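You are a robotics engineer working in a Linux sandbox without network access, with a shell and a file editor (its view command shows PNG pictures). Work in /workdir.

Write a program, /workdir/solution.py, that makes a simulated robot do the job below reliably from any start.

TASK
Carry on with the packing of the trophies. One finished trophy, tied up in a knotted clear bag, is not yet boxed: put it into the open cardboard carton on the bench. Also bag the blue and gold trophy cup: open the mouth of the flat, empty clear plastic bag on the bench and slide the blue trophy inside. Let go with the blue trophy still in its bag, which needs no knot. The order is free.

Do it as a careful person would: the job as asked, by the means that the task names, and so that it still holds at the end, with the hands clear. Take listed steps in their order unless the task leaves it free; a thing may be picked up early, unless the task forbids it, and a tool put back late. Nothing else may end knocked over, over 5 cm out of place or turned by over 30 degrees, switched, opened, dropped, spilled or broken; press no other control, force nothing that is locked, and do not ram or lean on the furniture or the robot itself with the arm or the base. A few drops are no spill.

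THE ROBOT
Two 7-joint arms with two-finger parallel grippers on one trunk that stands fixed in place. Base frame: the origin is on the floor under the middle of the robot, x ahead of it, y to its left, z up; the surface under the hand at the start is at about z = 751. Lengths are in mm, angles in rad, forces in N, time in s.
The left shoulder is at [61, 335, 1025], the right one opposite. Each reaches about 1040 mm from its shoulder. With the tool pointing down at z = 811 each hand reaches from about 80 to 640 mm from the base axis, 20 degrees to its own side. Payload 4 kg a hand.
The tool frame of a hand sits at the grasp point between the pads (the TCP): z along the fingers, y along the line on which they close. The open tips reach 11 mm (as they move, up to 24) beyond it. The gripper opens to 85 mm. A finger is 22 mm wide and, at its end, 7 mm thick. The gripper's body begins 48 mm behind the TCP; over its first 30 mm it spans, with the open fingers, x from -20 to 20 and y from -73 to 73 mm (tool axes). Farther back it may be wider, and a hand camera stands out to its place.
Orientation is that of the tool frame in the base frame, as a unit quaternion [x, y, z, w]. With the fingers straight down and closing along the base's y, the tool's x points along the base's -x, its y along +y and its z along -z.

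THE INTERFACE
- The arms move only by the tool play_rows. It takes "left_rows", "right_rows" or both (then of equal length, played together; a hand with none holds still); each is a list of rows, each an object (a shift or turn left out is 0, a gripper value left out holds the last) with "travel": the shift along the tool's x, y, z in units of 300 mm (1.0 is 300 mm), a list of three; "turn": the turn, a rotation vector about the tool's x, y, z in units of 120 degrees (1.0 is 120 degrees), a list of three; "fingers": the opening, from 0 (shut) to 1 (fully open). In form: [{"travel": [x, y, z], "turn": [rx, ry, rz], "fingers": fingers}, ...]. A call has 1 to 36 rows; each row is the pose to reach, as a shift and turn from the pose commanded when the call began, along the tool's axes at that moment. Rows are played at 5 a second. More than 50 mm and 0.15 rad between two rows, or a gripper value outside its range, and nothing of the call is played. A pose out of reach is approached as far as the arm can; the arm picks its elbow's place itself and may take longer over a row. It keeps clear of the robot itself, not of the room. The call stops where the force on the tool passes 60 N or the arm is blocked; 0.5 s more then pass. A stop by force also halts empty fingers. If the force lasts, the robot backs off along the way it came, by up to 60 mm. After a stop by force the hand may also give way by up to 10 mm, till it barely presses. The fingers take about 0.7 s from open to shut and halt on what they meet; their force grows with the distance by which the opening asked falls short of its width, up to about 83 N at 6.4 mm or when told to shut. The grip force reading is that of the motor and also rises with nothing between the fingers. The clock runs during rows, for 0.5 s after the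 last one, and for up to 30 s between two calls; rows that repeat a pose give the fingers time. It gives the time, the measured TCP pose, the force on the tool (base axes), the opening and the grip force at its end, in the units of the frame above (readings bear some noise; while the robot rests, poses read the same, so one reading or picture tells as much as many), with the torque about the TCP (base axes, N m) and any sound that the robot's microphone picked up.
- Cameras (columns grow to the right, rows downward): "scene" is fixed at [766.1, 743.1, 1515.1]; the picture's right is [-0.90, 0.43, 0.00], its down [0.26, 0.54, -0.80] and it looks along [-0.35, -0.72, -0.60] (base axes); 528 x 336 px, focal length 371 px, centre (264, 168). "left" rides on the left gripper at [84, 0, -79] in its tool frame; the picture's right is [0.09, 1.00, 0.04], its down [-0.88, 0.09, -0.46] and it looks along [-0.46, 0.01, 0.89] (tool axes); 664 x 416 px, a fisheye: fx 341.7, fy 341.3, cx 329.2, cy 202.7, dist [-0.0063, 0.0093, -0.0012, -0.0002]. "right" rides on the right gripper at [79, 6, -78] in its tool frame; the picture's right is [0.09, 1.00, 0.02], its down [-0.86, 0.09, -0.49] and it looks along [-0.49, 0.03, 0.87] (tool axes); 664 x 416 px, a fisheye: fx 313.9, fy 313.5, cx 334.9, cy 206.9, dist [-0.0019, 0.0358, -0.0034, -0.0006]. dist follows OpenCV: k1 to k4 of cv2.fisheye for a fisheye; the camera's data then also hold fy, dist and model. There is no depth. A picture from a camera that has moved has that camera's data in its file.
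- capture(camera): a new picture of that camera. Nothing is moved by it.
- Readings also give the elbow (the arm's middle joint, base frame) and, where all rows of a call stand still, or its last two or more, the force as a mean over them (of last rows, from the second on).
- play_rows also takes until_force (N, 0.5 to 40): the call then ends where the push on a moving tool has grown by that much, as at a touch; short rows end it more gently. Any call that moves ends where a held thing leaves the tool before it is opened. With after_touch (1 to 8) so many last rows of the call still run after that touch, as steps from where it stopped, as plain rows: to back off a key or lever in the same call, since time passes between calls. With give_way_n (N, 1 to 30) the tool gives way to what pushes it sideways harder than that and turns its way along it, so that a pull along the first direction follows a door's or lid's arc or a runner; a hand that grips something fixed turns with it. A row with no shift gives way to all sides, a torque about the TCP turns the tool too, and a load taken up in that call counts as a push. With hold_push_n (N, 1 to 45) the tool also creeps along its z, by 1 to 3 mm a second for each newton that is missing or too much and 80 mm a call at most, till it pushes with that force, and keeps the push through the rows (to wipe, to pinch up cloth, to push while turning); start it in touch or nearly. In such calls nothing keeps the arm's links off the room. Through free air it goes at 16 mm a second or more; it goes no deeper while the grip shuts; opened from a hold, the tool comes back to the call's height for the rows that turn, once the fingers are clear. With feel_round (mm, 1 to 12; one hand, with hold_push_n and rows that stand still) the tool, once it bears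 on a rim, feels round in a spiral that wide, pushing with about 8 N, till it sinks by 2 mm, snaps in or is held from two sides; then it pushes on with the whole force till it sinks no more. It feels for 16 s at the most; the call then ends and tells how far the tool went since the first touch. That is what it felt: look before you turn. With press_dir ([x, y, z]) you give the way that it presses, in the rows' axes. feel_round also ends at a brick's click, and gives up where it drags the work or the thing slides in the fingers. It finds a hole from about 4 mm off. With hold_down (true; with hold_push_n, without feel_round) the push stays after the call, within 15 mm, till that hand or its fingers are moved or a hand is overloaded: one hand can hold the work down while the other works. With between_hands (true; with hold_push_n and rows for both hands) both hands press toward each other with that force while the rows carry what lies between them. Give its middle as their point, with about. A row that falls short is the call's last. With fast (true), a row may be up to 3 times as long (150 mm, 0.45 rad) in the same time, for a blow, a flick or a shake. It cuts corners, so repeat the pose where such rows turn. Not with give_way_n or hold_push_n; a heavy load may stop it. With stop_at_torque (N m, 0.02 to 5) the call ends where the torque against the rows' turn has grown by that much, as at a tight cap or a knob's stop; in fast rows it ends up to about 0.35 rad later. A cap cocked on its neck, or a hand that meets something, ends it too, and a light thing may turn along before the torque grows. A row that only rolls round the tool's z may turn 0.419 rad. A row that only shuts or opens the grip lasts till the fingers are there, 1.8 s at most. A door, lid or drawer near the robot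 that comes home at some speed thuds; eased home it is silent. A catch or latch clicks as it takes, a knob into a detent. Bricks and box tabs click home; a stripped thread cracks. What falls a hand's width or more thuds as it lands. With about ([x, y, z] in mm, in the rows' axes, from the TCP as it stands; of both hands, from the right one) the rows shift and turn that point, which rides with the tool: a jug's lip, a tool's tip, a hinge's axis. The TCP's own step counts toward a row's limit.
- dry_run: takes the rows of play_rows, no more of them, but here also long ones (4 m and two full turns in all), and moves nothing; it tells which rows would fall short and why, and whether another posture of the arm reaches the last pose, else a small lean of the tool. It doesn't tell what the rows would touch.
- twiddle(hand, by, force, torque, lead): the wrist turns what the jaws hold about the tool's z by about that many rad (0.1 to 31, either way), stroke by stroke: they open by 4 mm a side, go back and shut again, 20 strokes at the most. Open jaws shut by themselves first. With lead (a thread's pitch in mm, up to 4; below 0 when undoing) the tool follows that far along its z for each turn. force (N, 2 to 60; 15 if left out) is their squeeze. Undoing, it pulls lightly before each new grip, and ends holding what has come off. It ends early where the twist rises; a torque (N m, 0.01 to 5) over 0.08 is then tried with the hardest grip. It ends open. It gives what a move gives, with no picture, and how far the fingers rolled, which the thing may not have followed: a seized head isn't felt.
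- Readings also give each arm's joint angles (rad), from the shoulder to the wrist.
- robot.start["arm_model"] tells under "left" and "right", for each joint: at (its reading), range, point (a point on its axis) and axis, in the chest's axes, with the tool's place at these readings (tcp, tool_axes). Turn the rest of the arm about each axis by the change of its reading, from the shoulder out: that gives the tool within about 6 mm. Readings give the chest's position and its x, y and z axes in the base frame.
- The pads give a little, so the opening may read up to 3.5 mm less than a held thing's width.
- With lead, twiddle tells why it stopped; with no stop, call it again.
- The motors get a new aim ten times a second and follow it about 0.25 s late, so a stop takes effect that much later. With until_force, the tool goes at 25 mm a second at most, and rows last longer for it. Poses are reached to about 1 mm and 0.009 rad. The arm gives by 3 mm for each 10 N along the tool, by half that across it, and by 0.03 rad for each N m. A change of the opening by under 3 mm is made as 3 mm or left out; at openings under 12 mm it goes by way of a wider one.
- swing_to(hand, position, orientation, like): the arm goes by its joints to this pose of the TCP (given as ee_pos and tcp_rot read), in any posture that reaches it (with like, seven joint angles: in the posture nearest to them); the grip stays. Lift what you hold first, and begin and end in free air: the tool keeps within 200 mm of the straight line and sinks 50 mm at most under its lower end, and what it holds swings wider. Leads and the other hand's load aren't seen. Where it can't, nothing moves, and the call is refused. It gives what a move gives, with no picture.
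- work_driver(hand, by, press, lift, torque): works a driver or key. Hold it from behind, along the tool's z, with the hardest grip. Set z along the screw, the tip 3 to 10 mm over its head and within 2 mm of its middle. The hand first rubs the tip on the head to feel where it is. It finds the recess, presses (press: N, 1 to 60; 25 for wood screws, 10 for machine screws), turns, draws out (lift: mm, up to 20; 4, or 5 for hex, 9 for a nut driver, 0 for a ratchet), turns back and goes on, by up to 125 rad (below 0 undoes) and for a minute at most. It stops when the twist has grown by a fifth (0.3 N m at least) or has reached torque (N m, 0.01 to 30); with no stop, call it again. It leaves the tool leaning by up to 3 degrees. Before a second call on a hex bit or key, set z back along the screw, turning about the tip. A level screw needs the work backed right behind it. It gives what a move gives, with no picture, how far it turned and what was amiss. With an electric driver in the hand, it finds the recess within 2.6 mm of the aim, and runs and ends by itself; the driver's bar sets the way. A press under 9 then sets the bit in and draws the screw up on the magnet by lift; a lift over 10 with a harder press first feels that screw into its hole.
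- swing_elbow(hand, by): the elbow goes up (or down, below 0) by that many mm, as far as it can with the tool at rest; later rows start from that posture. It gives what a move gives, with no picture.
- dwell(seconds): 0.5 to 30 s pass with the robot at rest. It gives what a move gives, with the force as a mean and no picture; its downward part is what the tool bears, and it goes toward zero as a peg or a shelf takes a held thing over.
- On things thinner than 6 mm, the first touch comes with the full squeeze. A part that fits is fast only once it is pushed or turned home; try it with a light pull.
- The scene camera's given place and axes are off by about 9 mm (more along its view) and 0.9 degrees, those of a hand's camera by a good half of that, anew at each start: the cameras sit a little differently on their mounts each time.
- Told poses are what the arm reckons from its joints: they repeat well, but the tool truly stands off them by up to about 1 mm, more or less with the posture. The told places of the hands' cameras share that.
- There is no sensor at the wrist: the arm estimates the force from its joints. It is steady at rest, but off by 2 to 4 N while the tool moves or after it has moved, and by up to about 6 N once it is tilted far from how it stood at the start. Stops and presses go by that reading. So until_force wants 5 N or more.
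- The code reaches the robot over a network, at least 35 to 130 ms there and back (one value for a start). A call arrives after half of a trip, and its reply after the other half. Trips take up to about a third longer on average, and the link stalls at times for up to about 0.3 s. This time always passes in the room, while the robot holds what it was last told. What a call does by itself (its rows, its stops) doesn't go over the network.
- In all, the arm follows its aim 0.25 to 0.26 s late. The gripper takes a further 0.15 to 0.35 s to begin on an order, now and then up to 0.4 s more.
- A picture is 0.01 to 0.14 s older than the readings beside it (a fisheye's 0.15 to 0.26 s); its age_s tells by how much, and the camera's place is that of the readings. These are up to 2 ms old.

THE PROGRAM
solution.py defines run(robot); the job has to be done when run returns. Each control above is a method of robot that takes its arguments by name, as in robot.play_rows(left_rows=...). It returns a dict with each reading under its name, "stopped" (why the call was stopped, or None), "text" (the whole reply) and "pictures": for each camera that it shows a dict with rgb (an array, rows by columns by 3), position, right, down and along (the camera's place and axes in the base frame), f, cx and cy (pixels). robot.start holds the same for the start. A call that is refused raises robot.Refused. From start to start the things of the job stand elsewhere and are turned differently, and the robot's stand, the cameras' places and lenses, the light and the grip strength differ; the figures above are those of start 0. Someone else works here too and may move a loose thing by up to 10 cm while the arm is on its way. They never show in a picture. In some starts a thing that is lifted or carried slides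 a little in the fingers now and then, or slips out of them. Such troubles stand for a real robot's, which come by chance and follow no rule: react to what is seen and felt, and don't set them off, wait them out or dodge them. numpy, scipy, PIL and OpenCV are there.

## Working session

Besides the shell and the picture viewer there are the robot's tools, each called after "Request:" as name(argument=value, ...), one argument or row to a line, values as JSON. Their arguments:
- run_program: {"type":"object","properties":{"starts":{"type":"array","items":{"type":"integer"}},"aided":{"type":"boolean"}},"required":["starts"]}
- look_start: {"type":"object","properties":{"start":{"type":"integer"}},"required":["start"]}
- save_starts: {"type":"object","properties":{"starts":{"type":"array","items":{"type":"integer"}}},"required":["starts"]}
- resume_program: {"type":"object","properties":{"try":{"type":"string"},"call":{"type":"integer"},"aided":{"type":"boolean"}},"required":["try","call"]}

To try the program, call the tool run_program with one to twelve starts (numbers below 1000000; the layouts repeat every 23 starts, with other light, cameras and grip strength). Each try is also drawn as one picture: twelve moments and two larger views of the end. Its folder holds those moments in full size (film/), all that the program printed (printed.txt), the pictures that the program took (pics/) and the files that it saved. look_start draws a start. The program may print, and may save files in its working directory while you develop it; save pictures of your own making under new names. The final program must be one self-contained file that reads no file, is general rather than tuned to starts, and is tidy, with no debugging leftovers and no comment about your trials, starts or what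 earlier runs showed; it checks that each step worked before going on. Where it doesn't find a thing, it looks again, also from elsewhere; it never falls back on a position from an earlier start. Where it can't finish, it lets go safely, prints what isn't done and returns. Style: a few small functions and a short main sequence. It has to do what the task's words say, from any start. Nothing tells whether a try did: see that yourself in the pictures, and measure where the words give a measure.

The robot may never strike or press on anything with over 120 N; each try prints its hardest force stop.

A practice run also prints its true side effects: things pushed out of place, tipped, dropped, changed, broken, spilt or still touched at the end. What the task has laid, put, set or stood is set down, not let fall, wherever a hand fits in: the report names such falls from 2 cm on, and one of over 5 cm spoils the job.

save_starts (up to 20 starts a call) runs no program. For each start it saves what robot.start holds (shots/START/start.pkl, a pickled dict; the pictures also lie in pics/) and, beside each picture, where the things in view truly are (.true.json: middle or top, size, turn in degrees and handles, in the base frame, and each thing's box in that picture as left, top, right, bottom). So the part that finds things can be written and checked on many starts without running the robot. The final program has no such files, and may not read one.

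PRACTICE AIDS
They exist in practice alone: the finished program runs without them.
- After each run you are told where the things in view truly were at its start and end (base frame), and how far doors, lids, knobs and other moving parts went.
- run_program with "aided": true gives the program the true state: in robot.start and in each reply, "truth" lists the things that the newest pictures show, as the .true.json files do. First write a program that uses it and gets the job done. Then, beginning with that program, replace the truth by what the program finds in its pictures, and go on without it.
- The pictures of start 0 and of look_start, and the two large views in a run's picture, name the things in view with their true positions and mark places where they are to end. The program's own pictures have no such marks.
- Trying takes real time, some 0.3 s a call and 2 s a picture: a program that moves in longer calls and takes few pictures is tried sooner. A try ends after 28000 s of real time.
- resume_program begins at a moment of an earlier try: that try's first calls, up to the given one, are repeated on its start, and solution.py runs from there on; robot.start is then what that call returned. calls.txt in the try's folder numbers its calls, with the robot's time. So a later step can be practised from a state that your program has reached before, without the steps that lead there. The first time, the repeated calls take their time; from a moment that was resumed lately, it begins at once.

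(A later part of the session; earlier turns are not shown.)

View /workdir/v/s.png

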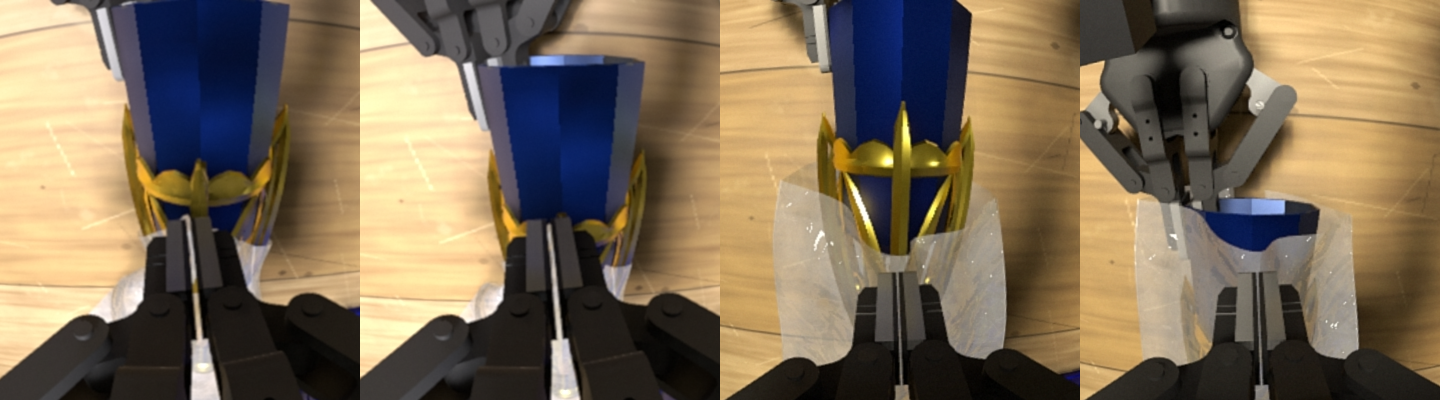

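```bash
cd /workdir && wc -l src/*.py dbg.py && cat src/a_base.py src/b_view.py
```

```text
  220 src/a_base.py
  123 src/b_view.py
  185 src/c_find.py
  134 src/d_plan.py
  200 src/e_look.py
   55 src/f_pack.py
  175 src/g_bag.py
   29 src/h_main.py
   27 dbg.py
 1148 total
"""Box the knotted trophy pack and slide the blue trophy into the flat bag.

Poses are 4 x 4 matrices in the base frame; lengths are in mm, angles in degrees, joints in rad.
The sizes of things are nominal ones and are multiplied by the measured scale of the workplace.
"""
import itertools
from types import SimpleNamespace

import cv2
import numpy as np
from scipy import ndimage, optimize
from scipy.spatial.distance import cdist
from scipy.spatial.transform import Rotation

X, Y, Z = np.eye(3)
HANDS = ('left', 'right')
FULL_OPENING = 85.
EMPTY = .5  # shut fingers that read no more than this hold nothing


class Setback(Exception):
    """A step did not work."""


# ---------------------------------------------------------------- geometry

def unit(v):
    return v / np.linalg.norm(v, axis=-1, keepdims=True)


def shift(*parts):
    """The pose, or stack of poses, for a shift given as a vector or as x, y and z."""
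    vector = np.stack(np.broadcast_arrays(*parts), -1) if len(parts) > 1 else np.asarray(parts[0])
    pose = np.tile(np.eye(4), vector.shape[:-1] + (1, 1))
    pose[..., :3, 3] = vector
    return pose


def turn(axis, degrees, about=0 * Z):
    spin = np.radians(degrees)[..., None] * axis
    pose = shift(0 * spin)
    pose[..., :3, :3] = Rotation.from_rotvec(spin).as_matrix()
    return shift(about) @ pose @ shift(-about)


def inverse(pose):
    return np.linalg.inv(pose)


def place(pose):
    return pose[..., :3, 3]


def apply(pose, points):
    """Points (n, 3) given in a frame, or in each of many frames, as seen from the base."""
    return np.asarray(points, float) @ np.swapaxes(pose[..., :3, :3], -1, -2) + pose[..., None, :3, 3]


def heading(v):
    return np.degrees(np.arctan2(v[1], v[0]))


def pointing(at, yaw, pitch):
    """A frame whose z points along yaw and pitch degrees below level; its x (the camera's side) is on top."""
    return shift(at) @ turn(Z, yaw) @ turn(Y, pitch - 90) @ turn(X, 180)


def leaning(at, camera, toward, degrees):
    """A tool that points down with its camera on the given side, then tipped to point toward a heading."""
    return shift(at) @ turn(turn(Z, toward)[:3, 1], -degrees) @ pointing(0 * Z, camera, 90)


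def difference(a, b):
    """The shift and the rotation vector, in a's axes, that lead from pose a to pose b."""
    step = inverse(a) @ b
    return place(step), Rotation.from_matrix(step[..., :3, :3]).as_rotvec()


def between(a, b, count):
    """Evenly spaced poses after a, up to b; a and b may be stacks of poses."""
    travel, spin = difference(a, b)
    return [a @ shift(travel * part) @ turn(spin, np.degrees(part)) for part in np.arange(1, count + 1) / count]


def steps(a, b, length, angle):
    """How many steps of at most that length (mm) and angle (rad) lead from a to b."""
    travel, spin = (np.linalg.norm(v, axis=-1).max() for v in difference(a, b))
    return int(max(travel / length, spin / angle)) + 1


# ---------------------------------------------------------------- the robot

class Arm:
    """The kinematics of one arm, for many postures at once."""

    def __init__(self, start, hand):
        model = start['arm_model'][hand]
        chest = shift(start['chest position'])
        chest[:3, :3] = np.transpose(start['chest axes'])
        self.zero, self.limits = np.array(model['at']), (np.array(model['range']) + [.08, -.08]).T
        self.limits[0, 3] = .3
        self.points, self.axes = apply(chest, model['point']), unit(np.array(model['axis']) @ chest[:3, :3].T)
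        self.tool = shift(*apply(chest, [model['tcp']]))
        self.tool[:3, :3] = Rotation.from_quat(start[hand + '_tcp_rot']).as_matrix()
        self.shoulder = self.points[1]

    def forward(self, joints):
        """The tool's poses, a point on each joint's axis and those axes."""
        link, points, axes = shift(0 * joints[:, :3]), [], []
        for point, axis, angles in zip(self.points, self.axes, np.degrees(joints - self.zero).T):
            points.append(apply(link, [point])[:, 0])
            axes.append(link[:, :3, :3] @ axis)
            link = link @ turn(axis, angles, point)
        return link @ self.tool, np.stack(points, 1), np.stack(axes, 1)

    def follow(self, joints, goals, rounds=3):
        """The postures reached by the least joint motion, as the robot does it, and the mm they fall short."""
        for remaining in range(rounds, -1, -1):
            tool, points, axes = self.forward(joints)
            spin = Rotation.from_matrix(goals[:, :3, :3] @ np.swapaxes(tool[:, :3, :3], 1, 2)).as_rotvec()
            error = np.hstack([(place(goals) - place(tool)) / 300, spin])
            if not remaining:
                return joints, 300 * np.linalg.norm(error, axis=1)
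            effect = np.concatenate([np.cross(axes, place(tool)[:, None] - points) / 300, axes], 2)
            damped = np.swapaxes(effect, 1, 2) @ effect + 1e-3 * np.eye(6)
            step = (effect @ np.linalg.solve(damped, error[..., None]))[..., 0]
            step /= np.maximum(1, np.abs(step).max(1, keepdims=True) / .4)
            joints = np.clip(joints + step, *self.limits)

    def upright(self, goals):
        """The postures with the elbow up, and the wrist bent back for a level tool, and the mm they fall short."""
        (stretched,), (points,), (axes,) = self.forward(np.zeros((1, 7)))
        upper, fore, hand = np.linalg.norm(np.diff([*points[1::2], place(stretched)], axis=0), axis=1)
        x, y, z = (place(goals) - hand * goals[:, :3, 2] - self.shoulder).T
        bend = np.arccos(np.clip((x ** 2 + y ** 2 + z ** 2 - upper ** 2 - fore ** 2) / (2 * upper * fore), -1, .99))
        swing = np.arctan2(y, x)
        bow = np.arctan2(np.hypot(x, y), z) - np.arctan2(fore * np.sin(bend), upper + fore * np.cos(bend))
        forearm = Rotation.from_euler('ZY', np.column_stack([swing, bow + bend]))
        wrist = (forearm.inv() * Rotation.from_matrix(goals[:, :3, :3] @ stretched[:3, :3].T)).as_euler('ZYZ')
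        wrist = np.where(goals[:, 2, 2:3] > -.5, wrist * [1, -1, 1] - np.sign(wrist) * [np.pi, 0, np.pi], wrist)
        joints = np.column_stack([swing, bow, 0 * bow, bend, wrist])
        return self.follow(joints * np.sign(axes.sum(1)), goals)


class Rig:
    """The robot's controls, in terms of poses."""

    def __init__(self, robot):
        self.robot, self.state = robot, robot.start
        self.arms = {hand: Arm(robot.start, hand) for hand in HANDS}
        self.mounts = {camera: np.zeros(6) for camera in HANDS + ('scene',)}
        self.held = dict.fromkeys(HANDS)  # the held thing's frame in the tool frame
        self.trails = {}  # for a hand that holds something: its poses since it took it

    def pose(self, hand):
        pose = shift(self.state[hand + '_ee_pos'])
        pose[:3, :3] = Rotation.from_quat(self.state[hand + '_tcp_rot']).as_matrix()
        return pose

    def joints(self, hand):
        return np.array(self.state[hand + '_joint angles'])

    def opening(self, hand):
        return self.state[hand + '_opening']

    def force(self, hand):
        return np.array(self.state[hand + '_ft_force'])

    def look(self, *cameras):
        self.state = self.robot.dwell(seconds=.5)
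        return [View(self.robot.capture(camera=camera)['pictures'][camera], camera, self) for camera in cameras]

    def try_move(self, ways, pace=45., opening=None, **options):
        """Take each hand through its list of poses, at most pace mm a row; tell whether they all arrived."""
        ends = {hand: [self.pose(hand)] + list(way) for hand, way in ways.items()}
        paths = {hand: [] for hand in ways}
        for leg in range(len(next(iter(ways.values())))):
            count = max(steps(*way[leg:leg + 2], pace, min(.135, .03 + pace / 400)) for way in ends.values())
            for hand, way in ends.items():
                paths[hand] += between(*way[leg:leg + 2], count)
        fingers = {} if opening is None else {'fingers': opening / FULL_OPENING}
        for first in range(0, len(next(iter(paths.values()))), 36):
            parts = {hand: np.array(path[first:first + 36]) for hand, path in paths.items()}
            rows = {hand + '_rows': [dict(travel=(travel / 300).tolist(), turn=(np.degrees(spin) / 120).tolist(), **fingers)
                                     for travel, spin in zip(*difference(self.pose(hand), part))]
                    for hand, part in parts.items()}
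            self.state = self.robot.play_rows(**rows, **options)
            for hand, part in parts.items():
                reached = np.linalg.norm(place(part - self.pose(hand)), axis=1).argmin()
                self.trails.get(hand, []).extend(part[:reached + 1])
            if self.state['stopped'] or any(steps(self.pose(hand), part[-1], 8, .06) > 1 for hand, part in parts.items()):
                return False
        return True

    def move(self, hand, *way, **options):
        if not self.try_move({hand: way}, **options):
            raise Setback(f'the {hand} hand did not get there ({self.state["stopped"] or "out of reach"})')

    def grip(self, hand, opening, rows=2, **options):
        self.state = self.robot.play_rows(**{hand + '_rows': [{'fingers': opening / FULL_OPENING}] * rows}, **options)
        return self.opening(hand)

    def swing(self, hand, joints):
        """Go to a posture by the joints, in hops so short that the tool keeps to the way planned."""
        now = self.joints(hand)
        hops = np.linspace(now, joints, int(np.abs(joints - now).max() / .7 + 1.97))[1:]
        for hop, pose in zip(hops, self.arms[hand].forward(hops)[0]):
            self.state = self.robot.swing_to(hand=hand, position=place(pose).tolist(), like=hop.tolist(),
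                                             orientation=Rotation.from_matrix(pose[:3, :3]).as_quat().tolist())
            if self.state['stopped']:
                raise Setback(f'the {hand} arm was stopped ({self.state["stopped"]})')
            self.trails.get(hand, []).append(pose)

    def untwist(self, hand):
        """Bring the arm into its upright posture while the tool stays where it is."""
        pose, arm, now = self.pose(hand)[None], self.arms[hand], self.joints(hand)
        change = arm.upright(pose)[0] - now
        hops = int(np.abs(change).max() / .6 + .65)
        for hop in range(1, hops + 1):
            self.swing(hand, arm.follow(now + change * hop / hops, pose, 8)[0][0])

# ---------------------------------------------------------------- pictures

def blur(image, sigma):
    return cv2.GaussianBlur(image, (0, 0), sigma)


def mounted(pose, error):
    """A camera's pose, corrected by a shift and a rotation vector in its own axes."""
    step = shift(error[:3])
    step[:3, :3] = cv2.Rodrigues(error[3:])[0]
    return pose @ step


class View:
    """One picture with its camera, and maps of it that hardly depend on the light's strength."""

    def __init__(self, picture, camera, rig):
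        self.camera, self.mounts = camera, rig.mounts
        self.told = shift(picture['position'])
        self.told[:3, :3] = np.transpose([picture['right'], picture['down'], picture['along']])
        self.focal = np.array([picture['f'], picture.get('fy', picture['f'])])
        self.centre = np.array([picture['cx'], picture['cy']]) - .5
        self.angles = np.linspace(0, 1.45, 600)
        self.radii = (self.angles * np.polyval([*picture['dist'][::-1], 1], self.angles ** 2)
                      if 'dist' in picture else np.tan(self.angles))
        self.rgb = np.ascontiguousarray(picture['rgb'], np.uint8)
        red, green, blue = np.moveaxis(np.log(blur(np.float32(self.rgb), .7) + 10), 2, 0)
        self.light = (red + green + blue) / 3
        self.usable = self.clear_of_gripper(rig) if camera in HANDS else np.ones(red.shape, bool)
        wood = (red > blue + .15) & (red > np.median(red)) | (red - blue == (red - blue).max())
        self.blueness, self.greenness = (tint - np.median(tint[wood]) for tint in (blue - green, green - red))
        self.blue = np.clip((self.blueness + self.greenness - .55) / .3, 0, 1) * np.clip((blue - red) / .25, 0, 1)
        self.gold = np.clip((-self.blueness - .15) / .2, 0, 1)
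        self.film = (self.blueness + self.greenness) * (1 - self.blue)

    @property
    def pose(self):
        return mounted(self.told, self.mounts[self.camera])

    def clear_of_gripper(self, rig):
        in_tool = inverse(rig.pose(self.camera)) @ self.told
        rays = self.rays(np.dstack(np.indices(self.light.shape)[::-1])) @ in_tool[:3, :3].T
        reach = (in_tool[0, 3] - 5) / np.maximum(-rays[..., :1], 1e-3)
        _, across, along = np.moveaxis(place(in_tool) + rays * reach, 2, 0)
        beside = np.abs(across) - rig.opening(self.camera) / 2
        gripper = (along < np.interp(beside, [16, 27, 80], [42, 4, -40])) & ((beside > -8) | (along < -35))
        black = ndimage.binary_opening(self.rgb.max(2) < 4, iterations=2)
        return ~gripper & ~ndimage.binary_dilation(black, iterations=5)

    def rays(self, pixels):
        """Unit rays in the camera's axes."""
        flat = (pixels - self.centre) / self.focal
        radius = np.linalg.norm(flat, axis=-1, keepdims=True) + 1e-9
        angle = np.interp(radius, self.radii, self.angles)
        return np.concatenate([flat / radius * np.sin(angle), np.cos(angle)], -1)

    def pixels(self, points):
        pose = self.pose
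        local = (points - place(pose)) @ pose[:3, :3]
        radius = np.linalg.norm(local[..., :2], axis=-1, keepdims=True) + 1e-9
        spread = np.interp(np.arctan2(radius, local[..., 2:]), self.angles, self.radii, right=9)
        return self.centre + self.focal * spread * local[..., :2] / radius

    def at(self, image, points):
        """A map's values where the points appear; NaN where they can't be seen."""
        pixels = np.float32(self.pixels(points)).reshape(-1, points.shape[-2], 2)
        masked = np.where(self.usable, np.float32(image), np.float32('nan'))
        return cv2.remap(masked, pixels, None, cv2.INTER_LINEAR, borderValue=np.nan).reshape(points.shape[:-1])


def plane(frame, reach_x, reach_y, pitch):
    """A grid of points on a frame's xy plane, indexed [x, y]."""
    x, y = (np.arange(-int(reach / pitch), int(reach / pitch) + 1) * pitch for reach in (reach_x, reach_y))
    return place(frame) + x[:, None, None] * frame[:3, 0] + y[:, None] * frame[:3, 1]


def matched_rays(views):
    """For the features that two views share: the views' numbers and the two rays."""
    sift, features, pairs, rays = cv2.SIFT_create(contrastThreshold=.012), [], [], []
    for view in views:
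        spots, codes = sift.detectAndCompute(cv2.cvtColor(view.rgb, cv2.COLOR_RGB2GRAY), np.uint8(view.usable))
        features.append((view.rays(np.array([spot.pt for spot in spots]) - .25), codes))
    for i, j in itertools.combinations(range(len(views)), 2):
        for best, second in cv2.BFMatcher().knnMatch(features[i][1], features[j][1], k=2):
            if best.distance < .78 * second.distance:
                pairs.append((i, j))
                rays.append((features[i][0][best.queryIdx], features[j][0][best.trainIdx]))
    return np.array(pairs), np.array(rays)


def calibrate(rig, views):
    """Find how the cameras truly sit on their mounts: rays to the same feature must meet."""
    pairs, rays = matched_rays(views)
    usual = np.array([3.5, 3.5, 7, .006, .006, .006]) * [[1], [1], [1.7]]

    def misses(errors):
        rig.mounts.update(zip(rig.mounts, errors.reshape(3, 6) * usual))
        poses = np.array([view.pose for view in views])[pairs]
        a, b = np.einsum('nkij,nkj->kni', poses[..., :3, :3], rays)
        base = place(poses[:, 1]) - place(poses[:, 0])
        lever = np.linalg.norm(np.cross(base, a), axis=1) + np.linalg.norm(np.cross(base, b), axis=1) + 100
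        return 450 * (np.cross(a, b) * base).sum(1) / lever

    errors = np.zeros(18)
    for tolerance in (6, 3, 1.5, 1, .7, .7):
        weights = 1 / (1 + (misses(errors) / tolerance) ** 2) / tolerance
        errors = optimize.least_squares(lambda e: np.r_[weights * misses(e), e], errors).x
    misses(errors)


def bench_height(views):
    """The height at which the grain of the bench lines up in all views."""
    def agreement(height, pitch):
        grid = plane(shift(540, 0, height), 260, 420, pitch)
        tops = [view.at(blur(view.light, pitch / 3), grid) for view in views]
        grain = np.nan_to_num([np.tanh((top - blur(top, 2)) / .015) for top in tops])
        return (grain.sum(0) ** 2).sum() / (grain ** 2).sum()

    lowest = min(view.pose[2, 3] for view in views)
    rough = max(np.arange(lowest - 620, lowest - 220, 5), key=lambda height: agreement(height, 5))
    return max(rough + np.arange(-8, 8.1, .5), key=lambda height: agreement(height, 2))
```

```bash
cd /workdir && cat src/c_find.py src/d_plan.py
```

```text
# ---------------------------------------------------------------- finding things

BENCH_HEIGHT, BAG_LENGTH, BAG_WIDTH = 756., 311., 160.


def lying(guesses, height):
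    """Frames on the bench for rows of x, y and heading."""
    return shift(guesses[..., 0], guesses[..., 1], height) @ turn(Z, guesses[..., 2])


def every(*ranges):
    return np.array(list(itertools.product(*ranges)), float)


def around(frame, pitch, *others):
    """Rows of x, y and heading for the places to which a thing may have been moved."""
    return every(*(middle + np.arange(-5, 6) * pitch for middle in frame[:2, 3]),
                 heading(frame[:3, 0]) + np.arange(-24, 25, 8), *others)


def search(score, guesses, spread, keep=48, rounds=9):
    """Refine the best guesses by ever smaller random steps; score gets the rows and how coarse they are (1 to 0)."""
    def rate(rows, coarse):
        return np.concatenate([score(rows[i:i + 2000], coarse) for i in range(0, len(rows), 2000)])

    random, values = np.random.default_rng(0), rate(guesses, 1)
    for coarse in .68 ** np.arange(rounds):
        seeds = guesses[np.argsort(-values)[:max(3, int(keep * coarse))]]
        tries = seeds[:, None] + coarse * np.multiply(spread, random.normal(size=(len(seeds), 60, len(spread))))
        tries[:, 0] = seeds
        rated = rate(tries.reshape(-1, len(spread)), coarse).reshape(len(seeds), -1)
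        guesses, values = tries[np.arange(len(seeds)), rated.argmax(1)], rated.max(1)
    return guesses[values.argmax()], values.max()


def carton_panels():
    """The corners of the carton's walls and open flaps, in its own frame."""
    for side, out, half, height, angle in ((270, 140, 145, 145, 140), (180, 145, 139, 142, 125),
                                           (90, 140, 145, 145, 96), (0, 145, 139, 142, 104)):
        foot, fold = np.array([out, 0, 0]), np.array([out, 0, height])
        tip = fold + 139 * turn(Y, angle)[:3, :3] @ -X
        for low, high in ((foot, fold), (fold, tip)):
            yield apply(turn(Z, side), [low - half * Y, low + half * Y, high + half * Y, high - half * Y])


def edge_distances(view, bins):
    """For each of several directions, how far each pixel is from an edge that runs that way."""
    dx, dy = (cv2.Sobel(blur(view.light, 1), -1, *order) * 100 for order in ((1, 0), (0, 1)))
    edges = (cv2.Canny(np.int16(dx), np.int16(dy), 14, 36, L2gradient=True) > 0) & view.usable
    direction = np.arctan2(dx, -dy)
    return np.array([cv2.distanceTransform(np.uint8(~edges | (np.abs(np.sin(direction - angle)) > .26)), cv2.DIST_L2, 3)
                     for angle in np.arange(bins) * np.pi / bins])


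def find_carton(views, height, scale, near=None):
    """The carton's frame and scale, from the edges of its walls and flaps, and how well they fit."""
    bins, panels = 12, np.array(list(carton_panels()))
    edges = np.concatenate([panels[:, [1, 2]], panels[:, [2, 3]], panels[1::2, [3, 0]], panels[::2, [0, 1]]])
    distances = [edge_distances(view, bins) for view in views]

    def score(guesses, coarse):
        marks = np.linspace(edges[:, 0], edges[:, 1], 5 if coarse == 1 else 9, axis=1)[:, 1:-1]
        points = apply(lying(guesses, height), marks.reshape(-1, 3) * guesses[:, 3, None, None])
        total = 0
        for view, distance in zip(views, distances):
            pixels = view.pixels(points).reshape(len(guesses), *marks.shape[:2], 2)
            run = np.gradient(pixels, axis=2)
            direction = np.rint(np.arctan2(run[..., 1], run[..., 0]) * bins / np.pi).astype(int) % bins
            inside = np.clip(pixels, 0, np.subtract(view.usable.shape[::-1], 1))
            column, row = np.moveaxis(np.rint(inside).astype(int), 3, 0)
            seen = view.usable[row, column] & (inside == pixels).all(3)
            support = 1 / (1 + (distance[direction, row, column] / (1.5 + 9 * coarse)) ** 2)
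            total += (seen * (support - .1 - .25 * coarse)).mean((1, 2))
        return total / len(views)

    if near is None:
        guesses = every(range(420, 1080, 32), range(-820, -60, 32), range(0, 360, 8), [scale])
        quarters = search(score, guesses, [16, 16, 4, .01])[0] + np.outer(range(0, 360, 90), [0, 0, 1, 0])
        best, fit = search(score, np.repeat(quarters, 4, 0), [10, 10, 3, .01])
    else:
        best, fit = search(score, around(near, 22, [scale]), [12, 12, 4, 0])
    return lying(best, height), best[3], fit


# The ends of round things, from the tip inward: rows of (distance from the middle toward the foot, radius).
TROPHY_CUP = np.array([(-113, 28), (-106, 27.7), (-95, 27), (-84, 26.5), (-73, 26)])
TROPHY_FOOT = np.array([(113.5, 13.5), (110, 13.5), (100, 11), (93, 11)])
PACK_TOP = np.array([(-119, 33), (-110, 33), (-85, 38.5), (-60, 40), (-35, 41), (-10, 37)])
PACK_FOOT = np.array([(119, 16.5), (110, 16.5), (90, 19), (65, 24.5), (40, 28), (15, 34)])


def axis_frame(frame, scale):
    """For a round thing that lies at a bench frame: the frame at its middle whose z runs toward its foot."""
    return frame @ pointing(26 * scale * Z, 0, 6)


def outline(view, axes, shape, grow):
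    """For many poses of a round thing: points on the outline of one of its ends, pushed outward by grow."""
    along, radii = axes[:, None, :3, 2], shape[:, 1:]
    middles, outward = place(axes)[:, None] + shape[:, :1] * along, np.sign(shape[0, 0]) * along
    sight = unit(middles - place(view.pose))
    side = unit(np.cross(along, sight))
    bulge = np.cross(along, side) * np.sign((sight * outward).sum(2, keepdims=True))
    flanks = [(middles + sign * (radii + grow) * side)[:, 1:] for sign in (-1, 1)]
    tip = [(middles + radii * (part * side + np.sqrt(1 - part ** 2) * bulge) + grow * outward)[:, :1]
           for part in np.linspace(-.75, .75, 6)]
    return np.concatenate(flanks + tip, 1)


def contrast(view, image, axes, shape, margin):
    """By how much a map is higher just inside an outline than just outside it."""
    inner, outer = (view.at(image, outline(view, axes, shape, grow)) for grow in (-margin, margin))
    return inner - outer


def along_axis(view, image, axes, first, last):
    return view.at(image, apply(axes, np.linspace(first, last, 8)[:, None] * Z))


def seen_mean(samples):
    """The mean of each row over all views; what could not be seen counts a little against it."""
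    samples = np.hstack(samples)
    return np.nansum(samples, 1) / np.where(np.isnan(samples), .3, 1).sum(1)


def trophy_fit(views, axes, scale, coarse):
    cup, foot, stem = [], [], []
    for view in views:
        blue, gold = (blur(image, 1 + 4 * coarse) for image in (view.blue, view.gold))
        cup.append(contrast(view, blue, axes, TROPHY_CUP * scale, 2.5 + 12 * coarse))
        foot.append(contrast(view, gold, axes, TROPHY_FOOT * scale, 2.5 + 8 * coarse))
        stem.append(along_axis(view, gold - .3, axes, 0, 110 * scale))
    return .6 * seen_mean(cup) + .25 * seen_mean(foot) + (.1 + .3 * coarse) * seen_mean(stem)


def pack_fit(views, axes, scale, coarse):
    film, bare = [], []
    for view in views:
        milky, shiny = blur(view.greenness + .3 * view.blueness, 1 + 4 * coarse), blur(view.blue + view.gold, 4)
        for end in (PACK_TOP * scale, PACK_FOOT * scale):
            film.append(np.tanh(contrast(view, milky, axes, end, 8 + 10 * coarse) / .04 - .7))
            bare += [view.at(shiny, outline(view, axes, end, grow)) for grow in (-20, 12)]
    return seen_mean(film) - 2 * np.maximum(seen_mean(bare) - .05, 0)


def find_round(fit, views, bench, near=None):
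    """The axis frame of the trophy or the pack, lying on the bench outside the carton, and how well it fits."""
    def score(guesses, coarse):
        axes = axis_frame(lying(guesses, bench.height), bench.scale)
        moved = 0 if near is None else np.linalg.norm(apply(axes - near, [100 * Z, -100 * Z]), axis=2).max(1)
        return fit(views, axes, bench.scale, coarse) - np.interp(moved, [20, 100], [0, .1])

    guesses = every(range(200, 860, 22), range(-700, 700, 22), range(0, 360, 15))
    guesses = guesses[np.abs(apply(inverse(bench.carton), guesses)[:, :2]).max(1) > 165 * bench.scale]
    if near is not None:
        guesses = guesses[np.linalg.norm(guesses[:, :2] - near[:2, 3], axis=1) < 140]
    best, value = search(score, guesses, [9, 9, 6])
    return axis_frame(lying(best, bench.height), bench.scale), value


def find_bag(views, height, scale, near=None):
    """The frame at the middle of the flat bag, with x from its mouth to its closed end, and how well it fits."""
    half = np.array([BAG_LENGTH, BAG_WIDTH, 0]) * scale / 2
    border = np.array([(x, y, 0) for x in (-1, 1) for y in (-.7, -.25, .25, .7)] +
                      [(x, y, 0) for y in (-1, 1) for x in np.linspace(-.85, .85, 7)])

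    def score(guesses, coarse):
        inner, outer = (apply(lying(guesses, height + 2), border * half + np.fix(border) * sign * (6 + 14 * coarse))
                        for sign in (-1, 1))
        films = [(view, blur(view.film, 2 + 4 * coarse)) for view in views]
        return seen_mean([np.tanh((view.at(film, inner) - view.at(film, outer)) / .2) for view, film in films])

    guesses = every(range(440, 1000, 22), range(-350, 450, 22), range(-48, 49, 8)) if near is None else around(near, 22)
    best, value = search(score, guesses, [9, 9, 3])
    return lying(best, height), value


def front_edge(view, bag, scale):
    """The frame at the middle of the edge of the bag's mouth, which may bulge or be drawn askew."""
    mouth, film = bag @ shift(-BAG_LENGTH * scale / 2, 0, 0), blur(view.film, 2)
    across = np.nan_to_num(view.at(film, plane(mouth @ shift(30, 0, 3), 10, 110, 1))).mean(0) > .2
    mouth = mouth @ shift(0, np.sum(np.flatnonzero(across) - 110) / max(across.sum(), 1), 0)
    along = np.nan_to_num(view.at(film, plane(mouth @ shift(3 * Z), 45, 10, 1))).mean(1)
    return mouth @ shift(np.argmax(along[8:] - along[:-8]) - 41, 0, 0)


# ---------------------------------------------------------------- keeping clear

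LEAST_ROOM, AMPLE_ROOM = 8., 30.


def hand_balls(opening):
    """Balls (x, y, z, radius) in the tool frame that cover the gripper, its cameras and the wrist."""
    gap = opening / 2
    finger = (gap + 3, 14 - .15 * opening, 11), (gap + 7, -12, 14), (.7 * gap + 17, -38, 18), (.3 * gap + 42, -65, 21)
    return np.array([(0, side * y, z, radius) for side in (-1, 1) for y, z, radius in finger] +
                    [(0, 0, -back, 40 + back / 50) for back in range(95, 280, 36)] +
                    [(78, 0, -92, 27), (58, -24, -165, 30), (58, 24, -165, 30)])


def posed(pose, balls):
    centres = apply(pose, balls[:, :3])
    return np.concatenate([centres, balls[:, 3:] + 0 * centres[..., :1]], -1)


def round_balls(axis, scale):
    """Balls that cover the trophy or the pack at an axis frame."""
    profile = (-88, 38), (-50, 47), (-10, 45), (30, 37), (70, 26), (104, 20)
    return posed(axis, scale * np.array([(4, 0, along, radius) for along, radius in profile]))


def arm_balls(arm, joints, opening):
    """The tool's poses and the balls that cover the whole arm, for many postures."""
    tool, points, axes = arm.forward(joints)
    shoulder, elbow, wrist = np.swapaxes(points[:, 1::2], 0, 1)
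    centres = [*np.linspace(shoulder, elbow, 5)[1:], *np.linspace(elbow, wrist, 9)[1:-1],
               wrist - 18 * axes[:, 5], wrist + 18 * axes[:, 5]]
    links = np.insert(np.stack(centres, 1), 3, [55, 55, 55, 68, 60, 54, 48, 44, 44, 44, 48, 42, 42], axis=2)
    return tool, np.concatenate([links, posed(tool, hand_balls(opening))], 1)


def obstacles(bench):
    """Boxes, as pose and half size: the robot's mast and columns, the shelf's zone and the carton's panels."""
    yield shift(-30, 0, 1000), (24, 24, 900)
    for side in (-1, 1):
        yield shift(60, 330 * side, 800), (48, 48, 160)
    yield bench.work @ shift(bench.scale * np.array([415, 0, 700])), bench.scale * np.array([300, 900, 190])
    for corners in carton_panels():
        first, second, _, last = apply(bench.carton, corners * bench.scale)
        pose, sides = shift((second + last) / 2), np.array([second - first, last - first])
        pose[:3, :3] = unit(np.vstack([sides, np.cross(*sides)])).T
        yield pose, (*np.linalg.norm(sides, axis=1) / 2, 2)


class Space:
    """The room that one arm has, with the thing that it holds, among the other things."""

    def __init__(self, rig, bench, hand, opening=None, handling=None):
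        self.rig, self.bench, self.hand, self.arm = rig, bench, hand, rig.arms[hand]
        self.opening = rig.opening(hand) if opening is None else opening
        self.boxes = [(inverse(pose), half) for pose, half in obstacles(bench)]
        other, = set(HANDS) - {hand}
        things = [axis for name, axis in bench.lying.items() if name not in (handling, 'bag')]
        if rig.held[other] is not None:
            things.append(rig.pose(other) @ rig.held[other])
        _, (balls,) = arm_balls(rig.arms[other], rig.joints(other)[None], rig.opening(other))
        self.balls = np.vstack([balls] + [round_balls(axis, bench.scale) for axis in things])

    def room(self, joints, held=None):
        """For many postures: the least gap to anything, and the height of the lowest part over the bench."""
        tool, balls = arm_balls(self.arm, joints, self.opening)
        gaps = [6 * ((balls[..., 2] - balls[..., 3]).min(1) - self.bench.height)]
        if held is not None:
            balls = np.concatenate([balls, round_balls(tool @ held, self.bench.scale)], 1)
        centres, radii = balls[..., :3].reshape(-1, 3), balls[..., 3]
        nearest = (cdist(centres, self.balls[:, :3]) - self.balls[:, 3]).min(1)
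        for into_box, half in self.boxes:
            outside = np.maximum(np.abs(apply(into_box, centres)) - half, 0)
            nearest = np.minimum(nearest, np.sqrt(np.einsum('ij,ij->i', outside, outside)))
        gaps.append((nearest.reshape(radii.shape) - radii).min(1))
        return np.minimum(*gaps), (balls[..., 2] - radii).min(1) - self.bench.height

    def trace(self, way, held=None, joints=None):
        """The gaps along many ways (a list of stacks of poses), below zero where out of reach, and the last postures."""
        joints, gaps = self.arm.upright(way[0])[0] if joints is None else joints, []
        for pose in [way[0]] + [pose for a, b in zip(way, way[1:]) for pose in between(a, b, steps(a, b, 40, .2))]:
            joints, short = self.arm.follow(joints, pose, 2)
            gaps.append(np.minimum(self.room(joints, held)[0], AMPLE_ROOM) - 5 * np.maximum(short - .5, 0))
        return np.array(gaps), joints

    def route(self, goal):
        """Postures that lead clear of everything from where the arm is to the upright posture for a pose."""
        now, ((end,), (short,)) = self.rig.joints(self.hand), self.arm.upright(goal[None])
        held = self.rig.held[self.hand]
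        end_gaps, end_heights = self.room(np.array([now, end]), held)
        floor = min(*end_heights, 140 * self.bench.scale) - 2 * AMPLE_ROOM

        def postures(detours):
            return np.linspace(now, end, 4) + np.pad(detours.reshape(-1, 2, 7), ((0, 0), (1, 1), (0, 0)))

        def gaps(detours):
            stops = postures(detours)
            joints = np.linspace(stops[:, :-1], stops[:, 1:], 12, endpoint=False, axis=2).reshape(-1, 7)
            gap, height = self.room(joints, held)
            beyond = np.abs(np.clip(stops, *self.arm.limits) - stops)[:, 1:-1].sum((1, 2))
            return np.minimum(gap, height - floor).reshape(len(detours), -1) - 1000 * beyond[:, None]

        def score(detours, _):
            lack = np.maximum(1.5 * AMPLE_ROOM - gaps(detours), 0)
            return -np.sqrt((lack ** 2).sum(1)) - 10 * np.linalg.norm(detours, axis=1)

        if short < 3 and gaps(np.zeros((1, 14))).min() >= min(1.5 * AMPLE_ROOM, end_gaps.min() - 1):
            return [end]
        best, _ = search(score, np.random.default_rng(0).normal(0, .3, (400, 14)), [.15] * 14, keep=8, rounds=6)
        if short >= 3 or gaps(best[None]).min() < min(LEAST_ROOM, end_gaps[0] - 1):
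            raise Setback(f'the {self.hand} arm has no clear way')
        return postures(best)[0, 1:]


def choose(gaps, awkwardness, choices, spread):
    """The choice that keeps clear best without being awkward, or None if none keeps clear."""
    def score(rows, _):
        gap = gaps(rows)
        return gap.min(0) + gap.mean(0) + 3 * np.minimum(gap.min(0) - 2 * LEAST_ROOM, 0) - (awkwardness(rows) ** 2).sum(1)

    best, _ = search(score, choices, spread, keep=24, rounds=8)
    note('choice', best.round(), gaps(best[None])[:, 0].round())
    return best if gaps(best[None]).min() > LEAST_ROOM else None


def travel(rig, bench, hand, goal):
    for joints in Space(rig, bench, hand).route(goal):
        rig.swing(hand, joints)


def park(rig, bench, hand):
    side = 1 if hand == 'left' else -1
    travel(rig, bench, hand, leaning([330, 520 * side, bench.height + 370], 180 + 70 * side, 0, 0))
```

```bash
cd /workdir && cat src/e_look.py src/f_pack.py
```

```text
# ---------------------------------------------------------------- looking

# For the left and the right hand: x, y, the camera's side, and toward where and how far the tool leans.
STATIONS = (((360, 220, 180, 0, 0), (360, -220, 180, 0, 0)), ((430, 300, 270, 0, 15), (390, -250, 170, -10, 30)),
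            ((480, 90, 310, 310, 65), (390, -420, 90, 0, 30)), ((480, 150, 0, 0, 28), (380, -540, 15, 15, 65)))
LEAST_FIT = {'pack': .55, 'trophy': .38, 'bag': .35, 'carton': .15}


def find(name, views, bench, near=None):
    """Note where the pack, the trophy or the bag lies, or forget it; tell whether the views show it."""
    if name == 'bag':
        frame, fit = find_bag(views, bench.height, bench.scale, near)
    else:
        frame, fit = find_round(pack_fit if name == 'pack' else trophy_fit, views, bench, near)
    note('find', name, round(fit, 2), place(frame).round() if near is None else difference(near, frame)[0].round())
    if near is not None: keep('near_' + name, views, bench, near, frame)  # DEBUG
    bench.lying.pop(name, None)
    if fit > LEAST_FIT[name] * (1 if near is None else .7):
        bench.lying[name] = frame
    return name in bench.lying


def look_again(rig, bench, hand, name):
    """Where a thing lies now, as one hand sees it."""
    if not find(name, rig.look(hand), bench, bench.lying[name]):
        raise Setback(f'the {name} is no longer where it was')
    return bench.lying[name]


def station_poses(station, height):
    return {hand: [leaning([x, y, height], *angles)] for hand, (x, y, *angles) in zip(HANDS, station)}


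def tour(rig, height, order=1):
    """The views of the bench by the left and by the right hand from all stations."""
    views = []
    for station in STATIONS[::order]:
        rig.try_move(station_poses(station, height), opening=0.)
        views.append(rig.look(*HANDS))
    return zip(*views[::order])


def spot(name, left, right, bench):
    """Look for a thing in the views of a tour, first in those that face its usual part of the bench."""
    groups = {'bag': (left[0], left[3], right[1]), 'pack': (left[0], left[1], left[3]),
              'trophy': (left[0], left[2], right[0])}
    return any(find(name, views, bench) for views in (groups.pop(name), *groups.values()))


def survey(rig):
    """Measure the bench and find the things on it."""
    first = [View(picture, camera, rig) for camera, picture in rig.state['pictures'].items()]
    overhead = min(rig.pose(hand)[2, 3] for hand in HANDS) + 30
    rig.try_move(station_poses(STATIONS[0], overhead), opening=0.)
    for hand in HANDS:
        rig.untwist(hand)
    for order, rise in (1, 0), (-1, 40), (1, 70):
        (left, right), scene = tour(rig, overhead + rise, order), rig.look('scene')
        calibrate(rig, [*first, *left, *right, *scene])
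        height = bench_height([view for view in first if view.camera in HANDS] + [*left, *right])
        carton, scale, fit = find_carton([left[2], *right[1:], *scene], height, height / BENCH_HEIGHT)
        note('carton', round(fit, 2), place(carton).round(1), round(scale, 3))
        bench = SimpleNamespace(height=height, scale=scale, overhead=overhead, carton=carton, lying={}, pinched=False)
        for name in ('bag', 'pack', 'trophy'):
            spot(name, left, right, bench)
        if fit > LEAST_FIT['carton'] and 'bag' in bench.lying:
            bench.work = bench.bag_home = bench.lying['bag']
            return bench
    raise Setback('the carton or the bag is not to be seen')


def seek(rig, bench, *names):
    """Make sure that these things' places are known; tour the bench again for those that are not."""
    if all(name in bench.lying for name in names):
        return
    bench.overhead += 15
    for hand, (pose,) in station_poses(STATIONS[0], bench.overhead).items():
        travel(rig, bench, hand, pose)
    left, right = tour(rig, bench.overhead)
    for name in names:
        if name not in bench.lying and not spot(name, left, right, bench):
            raise Setback(f'the {name} is not to be seen on the bench')


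# ---------------------------------------------------------------- taking and setting down

def try_grip(rig, bench, hand, name, way_to, opening):
    """Go along the way to a thing, looking again at both stops on it, and grip it; tell whether that worked."""
    before = bench.lying[name]
    rig.grip(hand, opening)
    travel(rig, bench, hand, way_to(before)[0])
    from_above = look_again(rig, bench, hand, name)
    if steps(before, from_above, 30, .25) > 1:
        return False
    rig.move(hand, way_to(from_above)[1], pace=25)
    thing = look_again(rig, bench, hand, name)
    if steps(from_above, thing, 30, .25) == 1:
        thing = thing @ shift(difference(thing, from_above)[0] * Z)
        rig.move(hand, way_to(thing)[1])
        if rig.try_move({hand: way_to(thing)[2:]}, pace=10, until_force=8) and rig.grip(hand, 0, 3) > opening / 2 - 9:
            note('held', rig.opening(hand), rig.state[hand + '_finger_force'])
            del bench.lying[name]
            rig.held[hand], rig.trails[hand] = inverse(rig.pose(hand)) @ thing, [rig.pose(hand)]
            return True
        note('grip failed', rig.state['stopped'], rig.opening(hand))
        rig.grip(hand, opening)
        rig.move(hand, way_to(thing)[1], pace=25)
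    rig.move(hand, way_to(from_above)[0], pace=25)
    return False


def take(rig, bench, hand, name, plan, way, opening):
    """Plan a grip on a thing and take it, anew if it was moved or missed; return the plan's choice."""
    for _ in range(3):
        choice = plan(rig, bench)
        if choice is None:
            raise Setback(f'the {name} lies where the {hand} hand cannot take it')
        if try_grip(rig, bench, hand, name, lambda thing: way(thing, bench.scale, choice), opening):
            return choice
    raise Setback(f'the grip on the {name} failed')


def release(rig, hand, *way_out):
    rig.grip(hand, min(max(rig.opening(hand) + 12, 22), FULL_OPENING))
    rig.held[hand] = None
    rig.trails.pop(hand, None)
    rig.move(hand, *way_out, pace=15)


def let_go(rig, bench):
    """Take whatever a hand still holds back the way it came and set it down; then park both hands."""
    for hand in HANDS[::-1]:
        trail = rig.trails.pop(hand, None)
        if trail and rig.opening(hand) > EMPTY:
            rig.try_move({hand: trail[:2:-1]}, pace=30)
            rig.try_move({hand: [shift(2 * Z) @ trail[0]]}, pace=10, until_force=6)
            release(rig, hand, rig.pose(hand) @ shift(-60 * Z))
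        rig.held[hand] = None
        rig.try_move({hand: [shift(max(bench.height + 150 - rig.pose(hand)[2, 3], 0) * Z) @ rig.pose(hand)]})
    for hand in HANDS:
        park(rig, bench, hand)


def top_grip(scale, tilt):
    """The tool's pose in a round thing's axis frame for a grip from above, leaning over the foot by tilt."""
    return shift(9 * scale, 0, 42 * scale) @ turn(Y, -84 - tilt) @ turn(Z, 180)


def descent(thing, scale, choices):
    """The way down to a grip from above; it begins where the camera sees the whole thing."""
    tilt = choices.T[0]
    grip = thing @ top_grip(scale, tilt)
    return [shift(130 * Z) @ thing @ top_grip(scale, np.maximum(tilt, 30)), shift(25 * Z) @ grip @ shift(-45 * Z), grip]


def carry_over(rig, bench, hand, choice, goal):
    """Lift a thing that is held from above and bring the hand to a pose."""
    rig.move(hand, descent(rig.pose(hand) @ rig.held[hand], bench.scale, choice)[0], pace=20)
    travel(rig, bench, hand, goal)
    if rig.opening(hand) < 10:
        raise Setback(f'the {hand} hand has lost what it held')


def set_down(rig, bench, hand, way):
    above, low, laid = way
    rig.move(hand, low, pace=25)
    rig.try_move({hand: [laid]}, pace=10, until_force=6)
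    note('laid', round((place(rig.pose(hand) @ rig.held[hand])[2] - bench.height) / bench.scale), rig.force(hand), rig.opening(hand))
    release(rig, hand, low)
    rig.move(hand, above, pace=30)


def relay(rig, bench, name):
    """Move the pack or the trophy to the free place before the bag, where the right hand can take it well."""
    aside, yaw = (20, -90) if name == 'pack' else (-60, 85)

    def laying(choices):
        frame = bench.work @ shift(-283 * bench.scale, aside + choices.T[1], 0) @ turn(Z, yaw + choices.T[2])
        return descent(axis_frame(frame, bench.scale), bench.scale, choices)

    def plan(*_):
        space = Space(rig, bench, hand, FULL_OPENING, name)
        return choose(lambda rows: np.vstack([space.trace(descent(bench.lying[name], bench.scale, rows))[0],
                                              space.trace(laying(rows))[0]]),
                      lambda rows: rows / [25, 15, 8], every([0, 15, 30], [0], [0]), [5, 10, 5])

    for hand in HANDS:
        park(rig, bench, hand)
    for hand in HANDS[::1 if name == 'pack' else -1]:
        if plan() is not None:
            break
    choice = take(rig, bench, hand, name, plan, descent, FULL_OPENING)
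    way, held = laying(choice), rig.held[hand]
    carry_over(rig, bench, hand, choice, way[0])
    set_down(rig, bench, hand, way)
    bench.lying[name] = way[2] @ held
    look_again(rig, bench, hand, name)
    park(rig, bench, hand)


# ---------------------------------------------------------------- boxing the pack

def boxing_way(rig, bench, choices):
    """For rows of choices: the way from above the carton down into the gap along its middle."""
    tilt, yaw, roll, pitch, along, spare, up, back, aside, lean = choices.T
    pack = bench.carton @ shift(along, 0, 35 * bench.scale + spare) @ pointing(0 * Z, yaw, pitch + 5) @ turn(Z, roll)
    laid = pack @ top_grip(bench.scale, tilt)
    out = unit((place(bench.carton) - rig.arms['right'].shoulder) * [1, 1, 0])
    offset = np.stack([335 * bench.scale + up, back, aside], -1) @ [Z, -out, np.cross(out, Z)]
    return [shift(offset) @ turn(np.cross(out, Z), lean, place(laid)) @ laid, shift(75 * Z) @ laid, laid]


def plan_boxing(rig, bench):
    picking, laying = (Space(rig, bench, 'right', opening, 'pack') for opening in (FULL_OPENING, 70))

    def gaps(choices):
        held = inverse(top_grip(bench.scale, choices[:, 0]))
        return np.vstack([picking.trace(descent(bench.lying['pack'], bench.scale, choices))[0],
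                          laying.trace(boxing_way(rig, bench, choices), held)[0]])

    def awkwardness(choices):
        tilt, yaw = choices.T[:2]
        return np.column_stack([tilt / 25, np.maximum(np.abs(tilt - 19) - 19, 0), (yaw - 180 * np.round(yaw / 180)) / 4,
                                (yaw - 180) / 90, choices[:, 2:] / [15, 3, 10, 4, 25, 100, 60, 25]])

    choices = every([0, 12, 24, 36], [0, 180], range(-45, 46, 15), [0], [0], [0], [0], [0, 60, 120], [0], [0, 15, 30])
    return choose(gaps, awkwardness, choices, [5, 3, 7, 2, 5, 3, 15, 20, 20, 6])


def follow_carton(rig, bench, choice):
    """Look at the carton from above it, and go along if it has been moved."""
    views = rig.look('right', 'scene')
    carton, _, fit = find_carton(views, bench.height, bench.scale, bench.carton)
    note('carton again', round(fit, 2), difference(bench.carton, carton)[0].round())
    keep('above', rig, bench, views)
    if fit > LEAST_FIT['carton'] and steps(bench.carton, carton, 18, .1) > 1:
        bench.carton = carton
        way = boxing_way(rig, bench, choice[None])
        if Space(rig, bench, 'right').trace(way, rig.held['right'])[0].min() < 0:
            raise Setback('the carton was moved')
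        travel(rig, bench, 'right', way[0][0])


def box_pack(rig, bench):
    seek(rig, bench, 'pack')
    park(rig, bench, 'left')
    if plan_boxing(rig, bench) is None:
        relay(rig, bench, 'pack')
    choice = take(rig, bench, 'right', 'pack', plan_boxing, descent, FULL_OPENING)
    carry_over(rig, bench, 'right', choice, boxing_way(rig, bench, choice)[0])
    follow_carton(rig, bench, choice)
    set_down(rig, bench, 'right', boxing_way(rig, bench, choice))
    keep('boxed', rig, bench, rig.look('right'))
```

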